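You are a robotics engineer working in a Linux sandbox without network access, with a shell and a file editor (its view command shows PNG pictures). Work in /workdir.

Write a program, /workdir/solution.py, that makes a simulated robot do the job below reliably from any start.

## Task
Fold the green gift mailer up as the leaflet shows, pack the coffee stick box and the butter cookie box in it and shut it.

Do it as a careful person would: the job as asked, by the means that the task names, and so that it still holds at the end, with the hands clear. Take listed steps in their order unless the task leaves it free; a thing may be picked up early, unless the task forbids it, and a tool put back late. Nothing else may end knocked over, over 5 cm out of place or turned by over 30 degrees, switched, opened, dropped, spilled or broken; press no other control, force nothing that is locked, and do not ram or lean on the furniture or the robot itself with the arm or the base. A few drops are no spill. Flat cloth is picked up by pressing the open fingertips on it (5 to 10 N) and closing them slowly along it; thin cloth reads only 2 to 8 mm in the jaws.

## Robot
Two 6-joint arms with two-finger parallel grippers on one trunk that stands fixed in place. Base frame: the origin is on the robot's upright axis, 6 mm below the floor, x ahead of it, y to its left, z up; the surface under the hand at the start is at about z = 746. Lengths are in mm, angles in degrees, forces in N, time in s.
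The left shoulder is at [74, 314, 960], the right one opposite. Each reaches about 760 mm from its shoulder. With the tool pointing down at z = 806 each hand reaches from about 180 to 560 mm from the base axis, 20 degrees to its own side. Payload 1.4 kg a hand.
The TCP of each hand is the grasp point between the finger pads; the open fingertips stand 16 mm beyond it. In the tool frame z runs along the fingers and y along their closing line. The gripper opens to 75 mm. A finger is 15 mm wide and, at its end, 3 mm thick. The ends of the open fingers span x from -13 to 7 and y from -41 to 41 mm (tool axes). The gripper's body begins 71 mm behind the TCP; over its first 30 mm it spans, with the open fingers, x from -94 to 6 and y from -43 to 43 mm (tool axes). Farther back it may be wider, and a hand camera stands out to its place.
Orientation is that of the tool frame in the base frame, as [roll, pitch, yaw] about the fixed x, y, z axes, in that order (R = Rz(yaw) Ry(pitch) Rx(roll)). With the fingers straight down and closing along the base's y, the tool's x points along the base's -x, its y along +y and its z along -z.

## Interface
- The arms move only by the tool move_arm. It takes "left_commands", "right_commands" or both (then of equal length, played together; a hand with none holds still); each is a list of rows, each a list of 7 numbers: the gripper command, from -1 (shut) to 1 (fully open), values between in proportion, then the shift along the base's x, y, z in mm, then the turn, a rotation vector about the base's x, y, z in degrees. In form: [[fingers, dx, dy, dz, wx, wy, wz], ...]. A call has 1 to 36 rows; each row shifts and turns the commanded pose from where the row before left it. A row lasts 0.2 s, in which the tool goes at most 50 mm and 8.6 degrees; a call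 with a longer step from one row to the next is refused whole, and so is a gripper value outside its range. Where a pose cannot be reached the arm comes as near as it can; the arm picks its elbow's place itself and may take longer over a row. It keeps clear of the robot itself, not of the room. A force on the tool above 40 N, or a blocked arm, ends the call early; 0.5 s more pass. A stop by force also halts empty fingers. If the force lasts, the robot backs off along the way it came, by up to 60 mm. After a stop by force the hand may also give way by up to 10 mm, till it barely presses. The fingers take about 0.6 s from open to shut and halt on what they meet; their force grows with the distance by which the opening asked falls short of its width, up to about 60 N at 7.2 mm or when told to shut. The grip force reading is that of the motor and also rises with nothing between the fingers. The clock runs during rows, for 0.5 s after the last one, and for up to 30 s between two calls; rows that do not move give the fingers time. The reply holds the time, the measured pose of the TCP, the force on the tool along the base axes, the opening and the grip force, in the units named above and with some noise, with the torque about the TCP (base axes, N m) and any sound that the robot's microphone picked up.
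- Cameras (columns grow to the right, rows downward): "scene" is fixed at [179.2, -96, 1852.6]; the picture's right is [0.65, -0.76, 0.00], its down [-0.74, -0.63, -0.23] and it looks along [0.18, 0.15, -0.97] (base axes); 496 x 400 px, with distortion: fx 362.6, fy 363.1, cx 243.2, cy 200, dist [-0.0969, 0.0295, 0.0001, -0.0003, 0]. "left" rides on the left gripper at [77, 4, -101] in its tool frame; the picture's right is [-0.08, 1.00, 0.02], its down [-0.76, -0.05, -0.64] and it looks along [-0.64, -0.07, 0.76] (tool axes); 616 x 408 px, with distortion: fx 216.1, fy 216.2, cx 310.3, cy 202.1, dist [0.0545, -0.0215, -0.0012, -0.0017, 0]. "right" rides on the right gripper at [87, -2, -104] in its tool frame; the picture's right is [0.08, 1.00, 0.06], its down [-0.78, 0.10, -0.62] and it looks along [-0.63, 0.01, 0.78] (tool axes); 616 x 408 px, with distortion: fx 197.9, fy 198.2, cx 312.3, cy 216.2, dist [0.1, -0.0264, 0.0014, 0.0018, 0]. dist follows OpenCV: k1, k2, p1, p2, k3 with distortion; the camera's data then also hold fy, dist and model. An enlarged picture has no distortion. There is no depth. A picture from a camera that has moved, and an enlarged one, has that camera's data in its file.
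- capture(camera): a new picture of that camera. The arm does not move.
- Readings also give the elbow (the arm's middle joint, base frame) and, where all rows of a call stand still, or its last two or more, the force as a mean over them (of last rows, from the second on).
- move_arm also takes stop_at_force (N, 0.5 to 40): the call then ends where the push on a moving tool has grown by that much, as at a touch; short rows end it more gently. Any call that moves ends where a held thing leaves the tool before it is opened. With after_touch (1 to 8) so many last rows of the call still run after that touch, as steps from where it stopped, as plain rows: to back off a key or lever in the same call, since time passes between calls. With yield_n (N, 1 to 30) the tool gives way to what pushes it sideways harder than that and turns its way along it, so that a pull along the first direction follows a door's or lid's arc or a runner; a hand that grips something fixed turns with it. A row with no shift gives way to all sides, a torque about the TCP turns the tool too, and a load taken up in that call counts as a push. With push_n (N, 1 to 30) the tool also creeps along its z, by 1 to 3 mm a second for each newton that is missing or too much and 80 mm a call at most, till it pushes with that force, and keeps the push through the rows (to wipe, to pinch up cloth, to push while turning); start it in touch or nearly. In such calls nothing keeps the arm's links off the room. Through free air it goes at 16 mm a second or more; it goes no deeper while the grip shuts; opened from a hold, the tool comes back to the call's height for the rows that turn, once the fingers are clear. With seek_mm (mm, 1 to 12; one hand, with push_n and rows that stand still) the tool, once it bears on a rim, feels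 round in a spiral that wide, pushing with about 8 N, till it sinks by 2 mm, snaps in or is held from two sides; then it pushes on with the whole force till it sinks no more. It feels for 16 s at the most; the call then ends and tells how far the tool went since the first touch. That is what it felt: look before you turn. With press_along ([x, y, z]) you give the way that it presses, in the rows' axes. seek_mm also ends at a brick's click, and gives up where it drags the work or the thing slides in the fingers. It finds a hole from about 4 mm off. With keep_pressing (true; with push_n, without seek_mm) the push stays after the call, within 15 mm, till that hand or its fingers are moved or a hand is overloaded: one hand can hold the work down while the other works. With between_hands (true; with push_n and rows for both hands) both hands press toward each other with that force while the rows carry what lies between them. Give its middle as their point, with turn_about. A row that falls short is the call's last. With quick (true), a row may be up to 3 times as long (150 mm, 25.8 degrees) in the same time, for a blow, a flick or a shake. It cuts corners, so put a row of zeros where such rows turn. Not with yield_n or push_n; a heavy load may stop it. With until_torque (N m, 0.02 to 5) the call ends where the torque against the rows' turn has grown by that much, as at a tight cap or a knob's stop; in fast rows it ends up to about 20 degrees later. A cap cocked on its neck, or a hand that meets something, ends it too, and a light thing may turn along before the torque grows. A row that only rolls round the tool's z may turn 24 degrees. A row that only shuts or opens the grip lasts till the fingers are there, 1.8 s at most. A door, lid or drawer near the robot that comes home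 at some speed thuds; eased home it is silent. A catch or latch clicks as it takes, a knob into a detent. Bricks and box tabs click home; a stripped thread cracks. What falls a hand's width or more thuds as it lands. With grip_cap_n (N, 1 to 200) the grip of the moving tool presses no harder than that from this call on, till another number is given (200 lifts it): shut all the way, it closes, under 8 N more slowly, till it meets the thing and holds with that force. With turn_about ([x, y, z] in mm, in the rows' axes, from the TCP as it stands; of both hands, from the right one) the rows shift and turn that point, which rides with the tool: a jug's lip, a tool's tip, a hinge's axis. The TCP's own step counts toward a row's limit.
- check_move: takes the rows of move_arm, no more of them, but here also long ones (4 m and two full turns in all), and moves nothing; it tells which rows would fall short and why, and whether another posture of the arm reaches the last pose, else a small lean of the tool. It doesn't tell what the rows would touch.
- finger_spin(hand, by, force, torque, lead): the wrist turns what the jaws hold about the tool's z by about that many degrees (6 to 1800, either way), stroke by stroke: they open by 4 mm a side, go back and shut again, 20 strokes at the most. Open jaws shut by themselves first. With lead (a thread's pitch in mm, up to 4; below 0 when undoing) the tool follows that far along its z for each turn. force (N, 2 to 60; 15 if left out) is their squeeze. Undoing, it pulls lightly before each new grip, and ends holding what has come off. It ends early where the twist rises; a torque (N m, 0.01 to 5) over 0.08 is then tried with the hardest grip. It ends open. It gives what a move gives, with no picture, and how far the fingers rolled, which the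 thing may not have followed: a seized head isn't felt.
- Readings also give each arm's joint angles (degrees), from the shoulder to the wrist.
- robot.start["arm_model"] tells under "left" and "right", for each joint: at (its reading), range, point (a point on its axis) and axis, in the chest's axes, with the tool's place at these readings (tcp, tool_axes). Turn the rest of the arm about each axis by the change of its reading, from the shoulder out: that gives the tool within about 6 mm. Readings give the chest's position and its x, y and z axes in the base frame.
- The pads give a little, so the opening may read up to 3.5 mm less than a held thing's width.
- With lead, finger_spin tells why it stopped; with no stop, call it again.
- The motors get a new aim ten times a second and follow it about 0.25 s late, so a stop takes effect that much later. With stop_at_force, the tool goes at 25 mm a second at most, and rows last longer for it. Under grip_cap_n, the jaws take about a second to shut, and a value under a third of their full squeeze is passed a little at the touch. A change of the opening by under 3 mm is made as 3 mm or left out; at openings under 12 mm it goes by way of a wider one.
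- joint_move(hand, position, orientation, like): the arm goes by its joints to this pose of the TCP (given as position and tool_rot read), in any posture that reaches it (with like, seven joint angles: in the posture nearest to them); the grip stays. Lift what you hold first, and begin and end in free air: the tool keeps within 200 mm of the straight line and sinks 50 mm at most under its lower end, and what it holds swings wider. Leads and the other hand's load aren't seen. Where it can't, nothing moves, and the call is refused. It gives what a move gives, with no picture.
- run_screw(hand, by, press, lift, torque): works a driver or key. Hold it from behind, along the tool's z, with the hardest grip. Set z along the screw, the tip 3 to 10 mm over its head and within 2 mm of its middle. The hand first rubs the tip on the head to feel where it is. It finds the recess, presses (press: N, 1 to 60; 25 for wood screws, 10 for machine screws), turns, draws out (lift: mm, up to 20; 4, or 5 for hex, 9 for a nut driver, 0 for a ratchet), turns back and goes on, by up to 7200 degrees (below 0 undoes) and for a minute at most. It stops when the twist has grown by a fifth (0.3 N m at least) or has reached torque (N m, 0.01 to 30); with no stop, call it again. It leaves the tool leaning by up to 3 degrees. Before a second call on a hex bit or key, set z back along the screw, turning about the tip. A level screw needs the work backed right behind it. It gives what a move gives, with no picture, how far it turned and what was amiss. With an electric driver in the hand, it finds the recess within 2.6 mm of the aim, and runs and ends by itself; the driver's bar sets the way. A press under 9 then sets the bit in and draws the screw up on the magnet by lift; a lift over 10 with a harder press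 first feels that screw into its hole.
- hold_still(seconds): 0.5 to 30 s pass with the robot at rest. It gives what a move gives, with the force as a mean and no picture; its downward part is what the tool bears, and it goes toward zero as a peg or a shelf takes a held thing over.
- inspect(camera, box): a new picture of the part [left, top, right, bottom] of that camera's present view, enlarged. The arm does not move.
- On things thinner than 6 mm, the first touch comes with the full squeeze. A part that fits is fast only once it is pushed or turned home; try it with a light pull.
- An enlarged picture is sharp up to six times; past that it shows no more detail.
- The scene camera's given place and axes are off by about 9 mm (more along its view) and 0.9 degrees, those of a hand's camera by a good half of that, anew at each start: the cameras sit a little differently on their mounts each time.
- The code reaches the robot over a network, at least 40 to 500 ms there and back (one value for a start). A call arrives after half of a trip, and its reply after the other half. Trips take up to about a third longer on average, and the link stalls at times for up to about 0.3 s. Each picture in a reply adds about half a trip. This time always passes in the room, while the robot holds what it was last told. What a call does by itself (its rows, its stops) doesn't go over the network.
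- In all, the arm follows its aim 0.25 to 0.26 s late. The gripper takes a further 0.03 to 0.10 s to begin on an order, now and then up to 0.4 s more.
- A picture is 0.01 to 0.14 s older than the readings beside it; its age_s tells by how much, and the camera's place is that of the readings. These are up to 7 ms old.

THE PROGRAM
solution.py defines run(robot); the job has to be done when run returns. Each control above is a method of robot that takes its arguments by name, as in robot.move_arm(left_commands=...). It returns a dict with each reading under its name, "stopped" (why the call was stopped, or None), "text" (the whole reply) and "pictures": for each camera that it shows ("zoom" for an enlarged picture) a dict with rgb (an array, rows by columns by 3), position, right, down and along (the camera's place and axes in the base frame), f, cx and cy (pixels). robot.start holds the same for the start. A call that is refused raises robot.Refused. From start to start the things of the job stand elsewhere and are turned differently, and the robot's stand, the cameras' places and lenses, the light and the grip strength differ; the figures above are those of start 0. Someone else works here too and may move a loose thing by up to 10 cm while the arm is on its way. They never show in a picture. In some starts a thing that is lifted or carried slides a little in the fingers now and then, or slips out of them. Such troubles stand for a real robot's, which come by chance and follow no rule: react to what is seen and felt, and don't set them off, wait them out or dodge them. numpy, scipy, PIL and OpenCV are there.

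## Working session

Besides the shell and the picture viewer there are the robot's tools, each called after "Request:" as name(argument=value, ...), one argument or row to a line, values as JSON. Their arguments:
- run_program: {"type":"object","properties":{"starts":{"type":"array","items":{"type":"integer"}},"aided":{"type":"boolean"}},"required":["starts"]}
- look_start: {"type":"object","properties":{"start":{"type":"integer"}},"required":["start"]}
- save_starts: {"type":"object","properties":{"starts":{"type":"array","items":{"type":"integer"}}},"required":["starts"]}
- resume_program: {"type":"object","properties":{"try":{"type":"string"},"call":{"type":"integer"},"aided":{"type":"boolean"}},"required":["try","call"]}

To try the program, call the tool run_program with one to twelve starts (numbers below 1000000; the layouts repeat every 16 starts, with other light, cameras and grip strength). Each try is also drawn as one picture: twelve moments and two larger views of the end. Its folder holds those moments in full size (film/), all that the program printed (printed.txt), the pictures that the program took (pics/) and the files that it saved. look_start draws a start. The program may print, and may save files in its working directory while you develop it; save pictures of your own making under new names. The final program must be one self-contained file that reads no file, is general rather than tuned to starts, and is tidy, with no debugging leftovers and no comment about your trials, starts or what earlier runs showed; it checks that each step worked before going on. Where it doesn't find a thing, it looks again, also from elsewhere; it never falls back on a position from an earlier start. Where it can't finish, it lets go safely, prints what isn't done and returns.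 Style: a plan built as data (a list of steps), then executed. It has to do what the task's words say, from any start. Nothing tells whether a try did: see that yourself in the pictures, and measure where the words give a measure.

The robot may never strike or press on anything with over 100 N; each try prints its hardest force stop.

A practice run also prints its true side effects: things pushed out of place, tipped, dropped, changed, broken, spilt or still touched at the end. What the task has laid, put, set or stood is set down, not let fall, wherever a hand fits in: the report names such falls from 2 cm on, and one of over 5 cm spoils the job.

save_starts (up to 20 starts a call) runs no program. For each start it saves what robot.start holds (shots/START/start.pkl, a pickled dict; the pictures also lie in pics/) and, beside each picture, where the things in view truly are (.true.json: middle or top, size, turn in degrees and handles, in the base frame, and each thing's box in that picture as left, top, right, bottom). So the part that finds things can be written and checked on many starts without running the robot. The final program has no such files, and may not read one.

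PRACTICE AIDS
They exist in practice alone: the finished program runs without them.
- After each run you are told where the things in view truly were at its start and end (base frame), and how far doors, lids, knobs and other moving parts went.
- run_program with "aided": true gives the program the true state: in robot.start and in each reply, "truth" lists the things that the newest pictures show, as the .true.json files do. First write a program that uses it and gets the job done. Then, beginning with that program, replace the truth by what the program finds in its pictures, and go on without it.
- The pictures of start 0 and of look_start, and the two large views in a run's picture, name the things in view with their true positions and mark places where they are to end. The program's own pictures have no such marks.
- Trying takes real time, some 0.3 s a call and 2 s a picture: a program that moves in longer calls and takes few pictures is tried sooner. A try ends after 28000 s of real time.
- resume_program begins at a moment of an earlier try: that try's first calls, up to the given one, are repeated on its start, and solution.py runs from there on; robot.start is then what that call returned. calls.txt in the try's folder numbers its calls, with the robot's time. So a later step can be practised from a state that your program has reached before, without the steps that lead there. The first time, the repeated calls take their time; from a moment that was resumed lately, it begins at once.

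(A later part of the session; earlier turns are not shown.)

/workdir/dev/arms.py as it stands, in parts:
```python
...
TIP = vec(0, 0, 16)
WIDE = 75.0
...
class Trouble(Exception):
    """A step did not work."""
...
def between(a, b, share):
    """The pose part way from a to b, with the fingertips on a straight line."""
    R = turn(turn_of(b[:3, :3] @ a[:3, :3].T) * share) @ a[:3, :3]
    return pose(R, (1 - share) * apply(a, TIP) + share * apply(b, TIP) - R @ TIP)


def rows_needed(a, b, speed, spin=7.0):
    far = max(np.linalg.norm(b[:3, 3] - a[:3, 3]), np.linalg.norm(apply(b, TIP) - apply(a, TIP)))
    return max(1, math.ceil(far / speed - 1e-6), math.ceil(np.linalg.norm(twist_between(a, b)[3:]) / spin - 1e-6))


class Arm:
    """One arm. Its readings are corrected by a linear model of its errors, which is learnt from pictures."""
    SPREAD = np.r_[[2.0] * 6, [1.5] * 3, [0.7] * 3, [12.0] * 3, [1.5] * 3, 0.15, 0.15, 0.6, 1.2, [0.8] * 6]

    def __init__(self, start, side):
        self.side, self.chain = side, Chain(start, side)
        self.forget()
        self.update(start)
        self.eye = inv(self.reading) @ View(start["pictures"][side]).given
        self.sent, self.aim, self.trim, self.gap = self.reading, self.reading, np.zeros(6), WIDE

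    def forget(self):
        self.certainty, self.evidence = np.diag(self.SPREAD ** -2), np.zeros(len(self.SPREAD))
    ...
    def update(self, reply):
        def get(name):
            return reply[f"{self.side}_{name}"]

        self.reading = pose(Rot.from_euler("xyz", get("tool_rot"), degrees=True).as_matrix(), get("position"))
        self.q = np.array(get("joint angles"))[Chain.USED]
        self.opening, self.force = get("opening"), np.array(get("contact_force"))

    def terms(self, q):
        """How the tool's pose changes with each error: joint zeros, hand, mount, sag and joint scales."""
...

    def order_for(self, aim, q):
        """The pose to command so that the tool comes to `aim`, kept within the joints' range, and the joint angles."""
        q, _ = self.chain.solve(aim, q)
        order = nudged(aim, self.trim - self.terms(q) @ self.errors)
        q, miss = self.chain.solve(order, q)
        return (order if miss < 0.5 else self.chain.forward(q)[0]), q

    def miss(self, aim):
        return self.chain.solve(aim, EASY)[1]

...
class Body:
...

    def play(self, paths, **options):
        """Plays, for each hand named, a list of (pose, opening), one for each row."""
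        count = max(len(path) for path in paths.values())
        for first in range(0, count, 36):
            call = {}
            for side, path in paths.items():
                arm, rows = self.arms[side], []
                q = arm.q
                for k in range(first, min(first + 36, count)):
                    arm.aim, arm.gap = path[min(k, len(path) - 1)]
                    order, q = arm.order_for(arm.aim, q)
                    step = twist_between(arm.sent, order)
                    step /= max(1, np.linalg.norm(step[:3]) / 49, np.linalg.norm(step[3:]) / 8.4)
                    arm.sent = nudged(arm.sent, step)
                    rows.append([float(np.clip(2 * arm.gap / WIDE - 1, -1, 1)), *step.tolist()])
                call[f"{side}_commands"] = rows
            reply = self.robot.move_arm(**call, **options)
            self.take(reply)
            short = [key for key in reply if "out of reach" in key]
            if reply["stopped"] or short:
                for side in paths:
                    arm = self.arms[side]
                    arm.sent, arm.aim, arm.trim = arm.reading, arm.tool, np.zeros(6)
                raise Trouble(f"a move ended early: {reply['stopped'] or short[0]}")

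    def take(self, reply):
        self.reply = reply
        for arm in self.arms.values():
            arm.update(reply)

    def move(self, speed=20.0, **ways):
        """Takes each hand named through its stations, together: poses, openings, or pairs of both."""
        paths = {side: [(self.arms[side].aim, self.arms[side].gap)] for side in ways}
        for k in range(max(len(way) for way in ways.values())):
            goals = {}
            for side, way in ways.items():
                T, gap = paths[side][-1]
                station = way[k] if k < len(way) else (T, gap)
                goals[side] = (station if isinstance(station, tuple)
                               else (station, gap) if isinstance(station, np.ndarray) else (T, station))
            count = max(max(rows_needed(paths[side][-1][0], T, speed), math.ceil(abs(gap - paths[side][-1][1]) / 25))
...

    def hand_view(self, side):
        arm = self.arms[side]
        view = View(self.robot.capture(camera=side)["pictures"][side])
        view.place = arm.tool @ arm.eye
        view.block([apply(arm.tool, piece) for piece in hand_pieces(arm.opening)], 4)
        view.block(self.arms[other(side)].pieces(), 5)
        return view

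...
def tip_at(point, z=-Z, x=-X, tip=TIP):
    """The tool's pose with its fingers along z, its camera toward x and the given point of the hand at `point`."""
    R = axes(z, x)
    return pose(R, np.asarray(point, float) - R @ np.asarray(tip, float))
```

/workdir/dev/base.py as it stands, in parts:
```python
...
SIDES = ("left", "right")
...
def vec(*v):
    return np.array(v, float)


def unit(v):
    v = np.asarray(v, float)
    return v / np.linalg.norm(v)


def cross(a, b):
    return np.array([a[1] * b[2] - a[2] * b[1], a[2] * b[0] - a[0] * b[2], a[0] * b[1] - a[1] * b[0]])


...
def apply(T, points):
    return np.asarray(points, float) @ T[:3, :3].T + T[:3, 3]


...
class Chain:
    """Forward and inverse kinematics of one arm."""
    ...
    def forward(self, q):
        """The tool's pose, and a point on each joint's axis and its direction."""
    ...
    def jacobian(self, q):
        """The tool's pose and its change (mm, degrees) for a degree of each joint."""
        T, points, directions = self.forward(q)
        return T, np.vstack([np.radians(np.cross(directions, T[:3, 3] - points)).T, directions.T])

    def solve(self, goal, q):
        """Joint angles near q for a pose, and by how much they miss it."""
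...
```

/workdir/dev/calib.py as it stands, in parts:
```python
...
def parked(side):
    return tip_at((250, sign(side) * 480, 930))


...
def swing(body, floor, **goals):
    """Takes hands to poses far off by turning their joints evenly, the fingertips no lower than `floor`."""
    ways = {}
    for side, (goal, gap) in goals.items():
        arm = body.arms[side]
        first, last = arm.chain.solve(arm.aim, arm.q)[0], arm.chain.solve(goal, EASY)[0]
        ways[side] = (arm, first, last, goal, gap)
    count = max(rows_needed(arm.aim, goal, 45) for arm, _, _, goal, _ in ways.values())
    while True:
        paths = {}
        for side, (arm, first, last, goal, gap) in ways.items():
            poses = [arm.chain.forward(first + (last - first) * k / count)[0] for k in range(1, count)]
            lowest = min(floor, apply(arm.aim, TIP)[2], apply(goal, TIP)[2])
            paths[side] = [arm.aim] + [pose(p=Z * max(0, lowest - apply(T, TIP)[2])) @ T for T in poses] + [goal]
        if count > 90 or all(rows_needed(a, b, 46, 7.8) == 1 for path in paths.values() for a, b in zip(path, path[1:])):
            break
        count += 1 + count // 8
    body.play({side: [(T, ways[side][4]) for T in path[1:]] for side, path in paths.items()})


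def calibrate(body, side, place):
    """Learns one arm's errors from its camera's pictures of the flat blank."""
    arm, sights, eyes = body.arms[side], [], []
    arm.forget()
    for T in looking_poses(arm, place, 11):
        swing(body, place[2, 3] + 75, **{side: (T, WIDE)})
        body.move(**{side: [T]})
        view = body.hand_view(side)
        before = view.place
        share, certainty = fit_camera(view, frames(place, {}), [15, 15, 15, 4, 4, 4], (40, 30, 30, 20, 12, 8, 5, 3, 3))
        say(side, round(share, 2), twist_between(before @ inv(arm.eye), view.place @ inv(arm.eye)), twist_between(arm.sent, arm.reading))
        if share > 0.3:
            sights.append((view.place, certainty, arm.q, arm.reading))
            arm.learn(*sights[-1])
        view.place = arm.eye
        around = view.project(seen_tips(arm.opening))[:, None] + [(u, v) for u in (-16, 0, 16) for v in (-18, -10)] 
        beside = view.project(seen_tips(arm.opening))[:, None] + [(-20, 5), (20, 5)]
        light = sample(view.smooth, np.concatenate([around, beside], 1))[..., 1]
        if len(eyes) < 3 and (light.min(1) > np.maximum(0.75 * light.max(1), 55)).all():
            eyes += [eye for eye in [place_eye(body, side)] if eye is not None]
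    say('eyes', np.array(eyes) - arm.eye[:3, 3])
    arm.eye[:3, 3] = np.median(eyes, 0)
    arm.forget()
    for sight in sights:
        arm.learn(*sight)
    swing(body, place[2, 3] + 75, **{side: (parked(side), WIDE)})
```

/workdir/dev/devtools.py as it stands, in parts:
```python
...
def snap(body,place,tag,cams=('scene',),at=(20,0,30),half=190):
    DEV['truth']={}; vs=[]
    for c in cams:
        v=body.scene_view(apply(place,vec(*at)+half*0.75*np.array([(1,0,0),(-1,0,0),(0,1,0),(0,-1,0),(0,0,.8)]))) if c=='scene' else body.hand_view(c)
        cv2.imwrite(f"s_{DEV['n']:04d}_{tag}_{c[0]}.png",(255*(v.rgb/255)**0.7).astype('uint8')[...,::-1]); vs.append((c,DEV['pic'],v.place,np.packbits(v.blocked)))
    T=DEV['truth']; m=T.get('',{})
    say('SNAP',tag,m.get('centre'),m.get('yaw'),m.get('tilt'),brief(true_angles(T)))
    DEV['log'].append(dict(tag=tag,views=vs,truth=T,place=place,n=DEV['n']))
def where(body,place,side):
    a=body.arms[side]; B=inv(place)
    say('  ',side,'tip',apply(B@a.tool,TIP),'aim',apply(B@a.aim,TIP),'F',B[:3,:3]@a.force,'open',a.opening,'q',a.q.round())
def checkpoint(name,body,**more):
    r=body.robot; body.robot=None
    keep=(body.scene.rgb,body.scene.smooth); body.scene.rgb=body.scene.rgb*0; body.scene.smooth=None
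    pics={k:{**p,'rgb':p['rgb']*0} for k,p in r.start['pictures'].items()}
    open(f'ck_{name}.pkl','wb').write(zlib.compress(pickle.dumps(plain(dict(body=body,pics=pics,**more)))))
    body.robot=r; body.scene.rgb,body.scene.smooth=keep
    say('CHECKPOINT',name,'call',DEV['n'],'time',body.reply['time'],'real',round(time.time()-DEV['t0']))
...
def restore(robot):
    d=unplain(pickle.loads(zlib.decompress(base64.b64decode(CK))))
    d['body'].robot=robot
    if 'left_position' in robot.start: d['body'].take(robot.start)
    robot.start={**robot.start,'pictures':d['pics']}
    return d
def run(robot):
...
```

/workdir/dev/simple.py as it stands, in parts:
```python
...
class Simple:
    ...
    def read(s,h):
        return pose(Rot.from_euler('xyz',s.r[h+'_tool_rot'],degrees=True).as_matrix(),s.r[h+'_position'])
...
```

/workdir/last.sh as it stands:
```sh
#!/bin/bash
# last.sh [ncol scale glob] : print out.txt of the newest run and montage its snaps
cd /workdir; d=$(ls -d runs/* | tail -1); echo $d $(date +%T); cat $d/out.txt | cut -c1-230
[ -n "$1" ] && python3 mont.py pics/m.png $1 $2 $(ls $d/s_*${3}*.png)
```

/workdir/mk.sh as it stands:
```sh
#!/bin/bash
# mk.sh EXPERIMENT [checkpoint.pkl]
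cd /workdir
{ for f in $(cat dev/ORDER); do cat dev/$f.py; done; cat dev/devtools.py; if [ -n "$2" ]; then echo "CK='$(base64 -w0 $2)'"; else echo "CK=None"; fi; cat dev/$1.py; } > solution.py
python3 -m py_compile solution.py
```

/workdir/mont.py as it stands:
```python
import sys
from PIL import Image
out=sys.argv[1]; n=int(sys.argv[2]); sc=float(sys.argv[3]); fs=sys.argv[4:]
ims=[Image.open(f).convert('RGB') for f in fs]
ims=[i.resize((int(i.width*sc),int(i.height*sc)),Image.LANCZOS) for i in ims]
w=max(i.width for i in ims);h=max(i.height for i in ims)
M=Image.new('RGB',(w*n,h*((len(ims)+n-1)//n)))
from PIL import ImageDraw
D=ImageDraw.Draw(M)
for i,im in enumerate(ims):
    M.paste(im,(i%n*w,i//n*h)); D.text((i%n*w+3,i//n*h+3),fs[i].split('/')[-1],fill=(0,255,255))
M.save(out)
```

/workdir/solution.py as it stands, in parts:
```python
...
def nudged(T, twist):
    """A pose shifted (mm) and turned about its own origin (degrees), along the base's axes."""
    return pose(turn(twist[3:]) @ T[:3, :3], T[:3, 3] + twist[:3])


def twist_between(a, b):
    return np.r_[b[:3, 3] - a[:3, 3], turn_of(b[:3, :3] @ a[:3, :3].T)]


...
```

```bash
cd /workdir
python3 - <<'E'
s=open('dev/arms.py').read()
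a=s.index('    def order_for');b=s.index('    def miss')
s=s[:a]+'''    def order_for(self, station, q):
        """The pose to command so that the tool stands and pushes as the station says, and its joint angles."""
        q, _ = self.chain.solve(station.T, q)
        q, _ = self.chain.solve(nudged(station.T, -self.terms(q) @ self.errors), q)
        _, J = self.chain.jacobian(q)
        torque = np.degrees(J[:3]).T @ station.push[:3] + J[3:].T @ station.push[3:]
        bent = q + self.trim + np.degrees(torque / self.STIFFNESS)
        return self.chain.forward(np.clip(bent, self.chain.low, self.chain.high))[0], q

'''+s[b:]
s=s.replace('''[0.8] * 6]
''','''[0.8] * 6]
    STIFFNESS = vec(80, 80, 80, 10, 10, 10) * 1000
''')
s=s.replace('''self.sent, self.aim, self.trim, self.gap = self.reading, self.reading, np.zeros(6), WIDE
''','''self.sent, self.station, self.trim = self.reading, Station(self.reading, WIDE), np.zeros(6)

    @property
    def aim(self):
        return self.station.T
''')
s=s.replace('''class Arm:''','''class Station:
    """Where a hand is to be: its pose, its opening (None keeps it) and the force with which a point of it pushes."""

    def __init__(self, T, gap=None, force=(0, 0, 0), point=TIP):
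        self.T, self.gap = T, gap
        self.push = np.r_[force, cross(T[:3, :3] @ np.asarray(point, float), force)]

    def toward(self, goal, share):
        gap = self.gap if goal.gap is None else self.gap + (goal.gap - self.gap) * share
        station = Station(between(self.T, goal.T, share), gap)
        station.push = self.push + (goal.push - self.push) * share
        return station

    def rows_to(self, goal, speed):
        """The rows that it takes to the goal. The soft joints need some 6 mm of command for each newton."""
        return max(rows_needed(self.T, goal.T, speed), math.ceil(abs(self.toward(goal, 1).gap - self.gap) / 25),
                   math.ceil(np.linalg.norm((goal.push - self.push)[:3] * vec(6, 6, 2.5)) / max(speed, 8) - 1e-6))


class Arm:''')
a=s.index('    def play');b=s.index('    def hand_view')
s=s[:a]+'''    def play(self, paths, **options):
        """Plays, for each hand named, a list of stations, one for each row."""
        count = max(len(path) for path in paths.values())
        for first in range(0, count, 36):
            call = {}
            for side, path in paths.items():
                arm, rows = self.arms[side], []
                q = arm.q
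                for k in range(first, min(first + 36, count)):
                    arm.station = path[min(k, len(path) - 1)]
                    order, q = arm.order_for(arm.station, q)
                    step = twist_between(arm.sent, order)
                    step /= max(1, np.linalg.norm(step[:3]) / 49, np.linalg.norm(step[3:]) / 8.4)
                    arm.sent = nudged(arm.sent, step)
                    rows.append([float(np.clip(2 * arm.station.gap / WIDE - 1, -1, 1)), *step.tolist()])
                call[f"{side}_commands"] = rows
            reply = self.robot.move_arm(**call, **options)
            self.take(reply)
            short = [key for key in reply if "out of reach" in key]
            if reply["stopped"] or short:
                for side in paths:
                    arm = self.arms[side]
                    arm.sent, arm.station, arm.trim = arm.reading, Station(arm.tool, arm.station.gap), np.zeros(6)
                raise Trouble(f"a move ended early: {reply['stopped'] or short[0]}")

    def take(self, reply):
        self.reply = reply
        for arm in self.arms.values():
            arm.update(reply)

    def move(self, speed=20.0, squeeze=None, **ways):
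        """Takes the hands named through their stations together, at up to `speed` mm a row."""
        paths = {side: [self.arms[side].station] for side in ways}
        for k in range(max(len(way) for way in ways.values())):
            goals = {side: way[min(k, len(way) - 1)] for side, way in ways.items()}
            count = max(paths[side][-1].rows_to(goal, speed) for side, goal in goals.items())
            for side, goal in goals.items():
                last = paths[side][-1]
                paths[side] += [last.toward(goal, i / count) for i in range(1, count + 1)]
        self.play({side: path[1:] for side, path in paths.items()}, **({"grip_cap_n": squeeze} if squeeze else {}))

    def settle(self, *sides, within=0.8, tries=3):
        """Trims the commands of hands in free air till they stand where they are aimed."""
        for _ in range(tries):
            sides = [side for side in sides
                     if np.abs(apply(self.arms[side].tool, TIP) - apply(self.arms[side].aim, TIP)).max() > within]
            if not sides:
                return
            for side in sides:
                arm = self.arms[side]
                J = arm.chain.jacobian(arm.q)[1] * vec(1, 1, 1, 0.7, 0.7, 0.7)[:, None]
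                off = twist_between(arm.tool, arm.aim) * vec(1, 1, 1, 0.7, 0.7, 0.7)
                step = np.linalg.solve(J.T @ J + 0.1 * np.eye(6), J.T @ off)
                arm.trim = np.clip(arm.trim + 0.85 * step, -2.5, 2.5)
            self.move(**{side: [self.arms[side].station] for side in sides})

'''+s[b:]
open('dev/arms.py','w').write(s)
s=open('dev/calib.py').read()
s=s.replace("for side, (goal, gap) in goals.items():\n        arm = body.arms[side]","for side, station in goals.items():\n        arm = body.arms[side]\n        goal, gap = station.T, arm.station.toward(station, 1).gap")
s=s.replace("[(T, ways[side][4]) for","[Station(T, ways[side][4]) for").replace("{side: (T, WIDE)}","{side: Station(T, WIDE)}").replace("{side: [T]}","{side: [Station(T)]}").replace("{side: (parked(side), WIDE)}","{side: Station(parked(side), WIDE)}")
open('dev/calib.py','w').write(s)
s=open('dev/base.py').read()
s=s.replace("def unit(v):",'''def sin(degrees):
    return math.sin(math.radians(degrees))


def cos(degrees):
    return math.cos(math.radians(degrees))


def unit(v):''')
open('dev/base.py','w').write(s)
s=open('dev/devtools.py').read()
s=s.replace("    d['body'].robot=robot\n","    d['body'].robot=robot\n    for a in d['body'].arms.values():\n        if 'station' not in a.__dict__: a.station=Station(a.__dict__['aim'],a.__dict__['gap']); a.chain=Chain(ARM0,a.side) if 'ARM0' in globals() else a.chain\n")
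s=s.replace("'open',a.opening,'q',a.q.round())","'open',a.opening,'q',a.q.round().astype(int))")
open('dev/devtools.py','w').write(s)
E
cat > dev/e4.py <<'E'
def main(robot):
    d=restore(robot); body=d['body']; place=d['place']
    def S(p,z=-Z,x=-X,tip=TIP,gap=None,F=(0,0,0)): return Station(place@tip_at(p,z,x,tip),gap,place[:3,:3]@vec(*F),tip)
    H=lambda z,F=(0,0,0): S((40,20,z),z=(0,-.7,-1),gap=0,F=F)
    def N(u,z,tilt,gap=25,y=-35,F=(0,0,0)):
        return S((-54-u,y,z),(sin(tilt),0,-cos(tilt)),-Y,(0,(gap/2+1.1),16),gap,F)
    def A(a,r,tilt,f=0,t=0): return N(r*cos(a),r*sin(a)-1.5,tilt,F=(f*cos(a)+t*sin(a),0,-f*sin(a)+t*cos(a)))
    swing(body,850,left=H(40),right=N(72,40,12))
    body.move(left=[H(5)],right=[N(69,8,12)]); body.settle(*SIDES)
    body.move(5,left=[H(-3),H(-3,(0,0,-14))],right=[N(69,-2,12),N(69,-2,12,F=(0,0,-1.5))]); where(body,place,'right');where(body,place,'left')
    body.move(3,left=[H(-3,(0,0,-14)),H(-3,(-3,0,-14))],right=[N(63,-2,12,F=(0,0,-1)),N(63,-2,12,F=(5,0,-1))]); where(body,place,'right')
    at=dict(at=(-70,-20,20),half=110)
    for a,r,t,f in ((3,63,12,5),(10,63,12,5),(20,63,15,4),(35,62,20,3),(50,58,25,1),(60,50,25,0)):
        body.move(2,right=[A(a,r,t,f,1)]); where(body,place,'right')
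        snap(body,place,f'a{a}',('scene',),**at)
    for a in (60,90,120,150):
        body.move(8,right=[A(min(a,90),50,10),A(a,50,25,0,1)]); where(body,place,'right')
        snap(body,place,f'a{a}',('scene',),**at)
        body.move(8,right=[A(min(a,90),50,10),A(45,55,0),A(20,75,0)])
        snap(body,place,f'free',('scene',),**at)
    robot.hold_still(seconds=10)
    snap(body,place,f'free',('scene',),**at)
    checkpoint('x',body,place=place)
E
./mk.sh e4 runs/007_start15/ck_cal.pkl
```

```text
(no output)
```

Request:
resume_program(
  try="007_start15",
  call=76,
  aided=true,
)

```text
start 15: the program ran to its end; ended at 148 s after 36 calls; force stops 0; side effects: gift mailer is still touched; picture: runs/012_start15/film.png
truly, at the start (base frame, mm): green gift mailer middle [372.0, 36.0, 750.0], turned -97.0 degrees; coffee stick box middle [484.0, 309.0, 758.0], turned -63.0 degrees; green gift mailer inside top [376.0, 35.0, 752.0], turned -97.0 degrees; butter cookie box middle [377.0, -385.0, 758.0], turned -45.0 degrees; green gift mailer right wall top middle [353.0, -118.0, 750.0], turned to 0.0 degrees (shut 90.0, open 0.0); green gift mailer right outer wall middle [357.0, -83.0, 750.0], turned to -0.0 degrees (shut 90.0, open 0.0); green gift mailer right front ear middle [275.0, -62.0, 750.0], turned to -0.0 degrees (shut 90.0, open 0.0); green gift mailer right inner wall middle [349.0, -152.0, 750.0], turned to 0.0 degrees (shut 90.0, open 0.0); green gift mailer right back ear middle [442.0, -83.0, 750.0], turned to 0.0 degrees (shut 90.0, open 0.0); green gift mailer front wall middle [287.0, 46.0, 750.0], turned to 0.0 degrees (shut 90.0, open 0.0); green gift mailer back wall middle [457.0, 25.0, 750.0], turned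 to -0.0 degrees (shut 90.0, open 0.0); green gift mailer right lid wing middle [528.0, -84.0, 750.0], turned to 0.0 degrees (shut 90.0, open 0.0); green gift mailer left front ear middle [302.0, 154.0, 750.0], turned to -0.0 degrees (shut 90.0, open 0.0); green gift mailer lid middle [540.0, 15.0, 750.0], turned to -0.0 degrees (shut 90.0, open 0.0); green gift mailer left outer wall middle [386.0, 155.0, 750.0], turned to -0.0 degrees (shut 90.0, open 0.0); green gift mailer left inner wall middle [395.0, 223.0, 750.0], turned to 0.0 degrees (shut 90.0, open 0.0)
truly, at the end (base frame, mm): green gift mailer middle [372.0, 36.0, 750.0], turned -97.0 degrees; coffee stick box middle [484.0, 309.0, 758.0], turned -63.0 degrees; green gift mailer inside top [376.0, 35.0, 752.0], turned -97.0 degrees; butter cookie box middle [377.0, -385.0, 758.0], turned -45.0 degrees; green gift mailer back wall middle [457.0, 25.0, 750.0], turned to 0.0 degrees (shut 90.0, open 0.0); green gift mailer front wall middle [287.0, 46.0, 750.0], turned to 0.2 degrees (shut 90.0, open 0.0); green gift mailer right front ear middle [275.0, -62.0, 750.0], turned to -0.0 degrees (shut 90.0, open 0.0); green gift mailer left back ear middle [468.0, 133.0, 750.0], turned to 0.0 degrees (shut 90.0, open 0.0); green gift mailer left outer wall middle [386.0, 155.0, 750.0], turned to 0.0 degrees (shut 90.0, open 0.0); green gift mailer left wall top middle [390.0, 189.0, 750.0], turned to -0.0 degrees (shut 90.0, open 0.0); green gift mailer lid middle [540.0, 15.0, 750.0], turned to -0.0 degrees (shut 90.0, open 0.0); green gift mailer right outer wall middle [357.0, -84.0, 750.0], turned to 0.0 degrees (shut 90.0, open 0.0); green gift mailer left front ear middle [301.0, 154.0, 750.0], turned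 to -0.0 degrees (shut 90.0, open 0.0); green gift mailer right back ear middle [442.0, -82.0, 750.0], turned to 0.0 degrees (shut 90.0, open 0.0); green gift mailer left lid wing middle [552.0, 115.0, 750.0], turned to 0.0 degrees (shut 90.0, open 0.0); green gift mailer left inner wall middle [394.0, 223.0, 750.0], turned to -0.0 degrees (shut 90.0, open 0.0)
truly, parts that move: green gift mailer right wall top turns from 90 (shut) to 0 (open) degrees: 0 at the start, 0 to 0 on the way, -0 at the end; green gift mailer right outer wall turns from 90 (shut) to 0 (open) degrees: -0 at the start, -0 to -0 on the way, 0 at the end; green gift mailer right front ear turns from 90 (shut) to 0 (open) degrees: -0 at the start, -0 to -0 on the way, -0 at the end; green gift mailer right inner wall turns from 90 (shut) to 0 (open) degrees: 0 at the start, 0 to 0 on the way, 0 at the end; green gift mailer right back ear turns from 90 (shut) to 0 (open) degrees: 0 at the start, 0 to 0 on the way, 0 at the end; green gift mailer front wall turns from 90 (shut) to 0 (open) degrees: 0 at the start, 0 to 3.6 on the way, 0.2 at the end; green gift mailer back wall turns from 90 (shut) to 0 (open) degrees: -0 at the start, -0 to -0 on the way, 0 at the end; green gift mailer right lid wing turns from 90 (shut) to 0 (open) degrees: 0 at the start, 0 to 0 on the way, 0 at the end
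```

```bash
cd /workdir; ./last.sh 5 0.7 _s | sed 's/back=.*Rfe/Rfe/; s/Rbe.*//'
```

```text
runs/012_start15 14:16:08
[5]    right tip [-110.9  -34.4    1.3] aim [-109.7  -35.     0.8] F [0.5 0.7 2.1] open 25.0 q [ 65  42  98  39 100 -20]
[5]    left tip [40.3 22.3 -3.9] aim [40. 20. -3.] F [ 1.9 -0.7 15.5] open 0.0 q [20 49 94 25 56 19]
[6]    right tip [-100.6  -35.6    1.4] aim [-103.7  -35.     0.8] F [-5.5 -1.4  2. ] open 25.5 q [ 64  42  97  39 101 -21]
[7]    right tip [-100.3  -35.5    2.8] aim [-103.6  -35.     4.6] F [-4.4 -0.6 -0.6] open 25.5 q [ 64  42  97  39 101 -21]
[8] SNAP a3 [372.0, 36.0, 750.0] -97.0 0 front=1 Rfe=-0 
[9]    right tip [-100.1  -35.5    5.8] aim [-102.7  -35.    12.3] F [-3.9  0.3 -2.1] open 25.5 q [ 64  42  97  40 101 -21]
[10] SNAP a10 [372.0, 36.0, 750.0] -97.0 0 front=4 Rfe=-0 
[11]    right tip [-82.8 -38.4  24.3] aim [-100.1  -35.    23.6] F [-0.8  2.3 -0.1] open 25.2 q [ 63  40  97  40 107 -21]
[12] SNAP a20 [372.0, 36.0, 750.0] -97.0 0 front=0 Rfe=-0 
[13]    right tip [-78.3 -35.1  38.3] aim [-92.  -35.   38.7] F [ 1.9  4.8 -1.7] open 25.2 q [ 64  38  98  39 111 -21]
[14] SNAP a35 [372.0, 36.0, 750.0] -97.0 0 front=0 Rfe=-0 
[15]    right tip [-72.2 -36.5  47.7] aim [-79.  -35.   48.7] F [ 0.1  1.3 -0.6] open 25.2 q [ 65  37  98  39 114 -20]
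[16] SNAP a50 [372.0, 36.0, 750.0] -97.0 0 front=0 Rfe=-0 
[17]    right tip [-63.7 -36.9  49.7] aim [-66.7 -35.   47.5] F [ 0.8 -0.2 -0.1] open 25.2 q [ 64  37  98  39 114 -22]
[18] SNAP a60 [372.0, 36.0, 750.0] -97.0 0 front=0 Rfe=-0 
[19]    right tip [-61.5 -35.8  48.3] aim [-66.7 -35.   47.5] F [ 1.4  5.  -1.1] open 25.2 q [ 64  38  97  39 114 -22]
[20] SNAP a60 [372.0, 36.0, 750.0] -97.0 0 front=0 Rfe=-0 
[22] SNAP free [372.0, 36.0, 750.0] -97.0 0 front=0 Rfe=-0 
[23]    right tip [-37.1 -36.7  53.1] aim [-41.7 -35.   54.2] F [ 2.   5.5 -1.4] open 25.2 q [ 60  38  95  39 113 -26]
[24] SNAP a90 [372.0, 36.0, 750.0] -97.0 0 front=0 Rfe=-0 
[26] SNAP free [372.0, 36.0, 750.0] -97.0 0 front=0 Rfe=-0 
[27]    right tip [-14.4 -38.6  45. ] aim [-16.7 -35.   47.5] F [1.5 2.4 0.7] open 25.2 q [ 57  41  93  38 112 -29]
[28] SNAP a120 [372.0, 36.0, 750.0] -97.0 0 front=0 Rfe=-0 
[30] SNAP free [372.0, 36.0, 750.0] -97.0 0 front=0 Rfe=-0 
[31]    right tip [  1.3 -36.6  28.4] aim [  1.6 -35.   29.2] F [-2.8 -3.9  1.6] open 25.2 q [ 55  44  91  35 111 -30]
[32] SNAP a150 [372.0, 36.0, 750.0] -97.0 0 front=0 Rfe=-0 
[34] SNAP free [372.0, 36.0, 750.0] -97.0 0 front=0 Rfe=-0 
[36] SNAP free [372.0, 36.0, 750.0] -97.0 0 front=0 Rfe=-0 
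[36] CHECKPOINT x call 36 time 137.5 real 76
[36] END real 76
```

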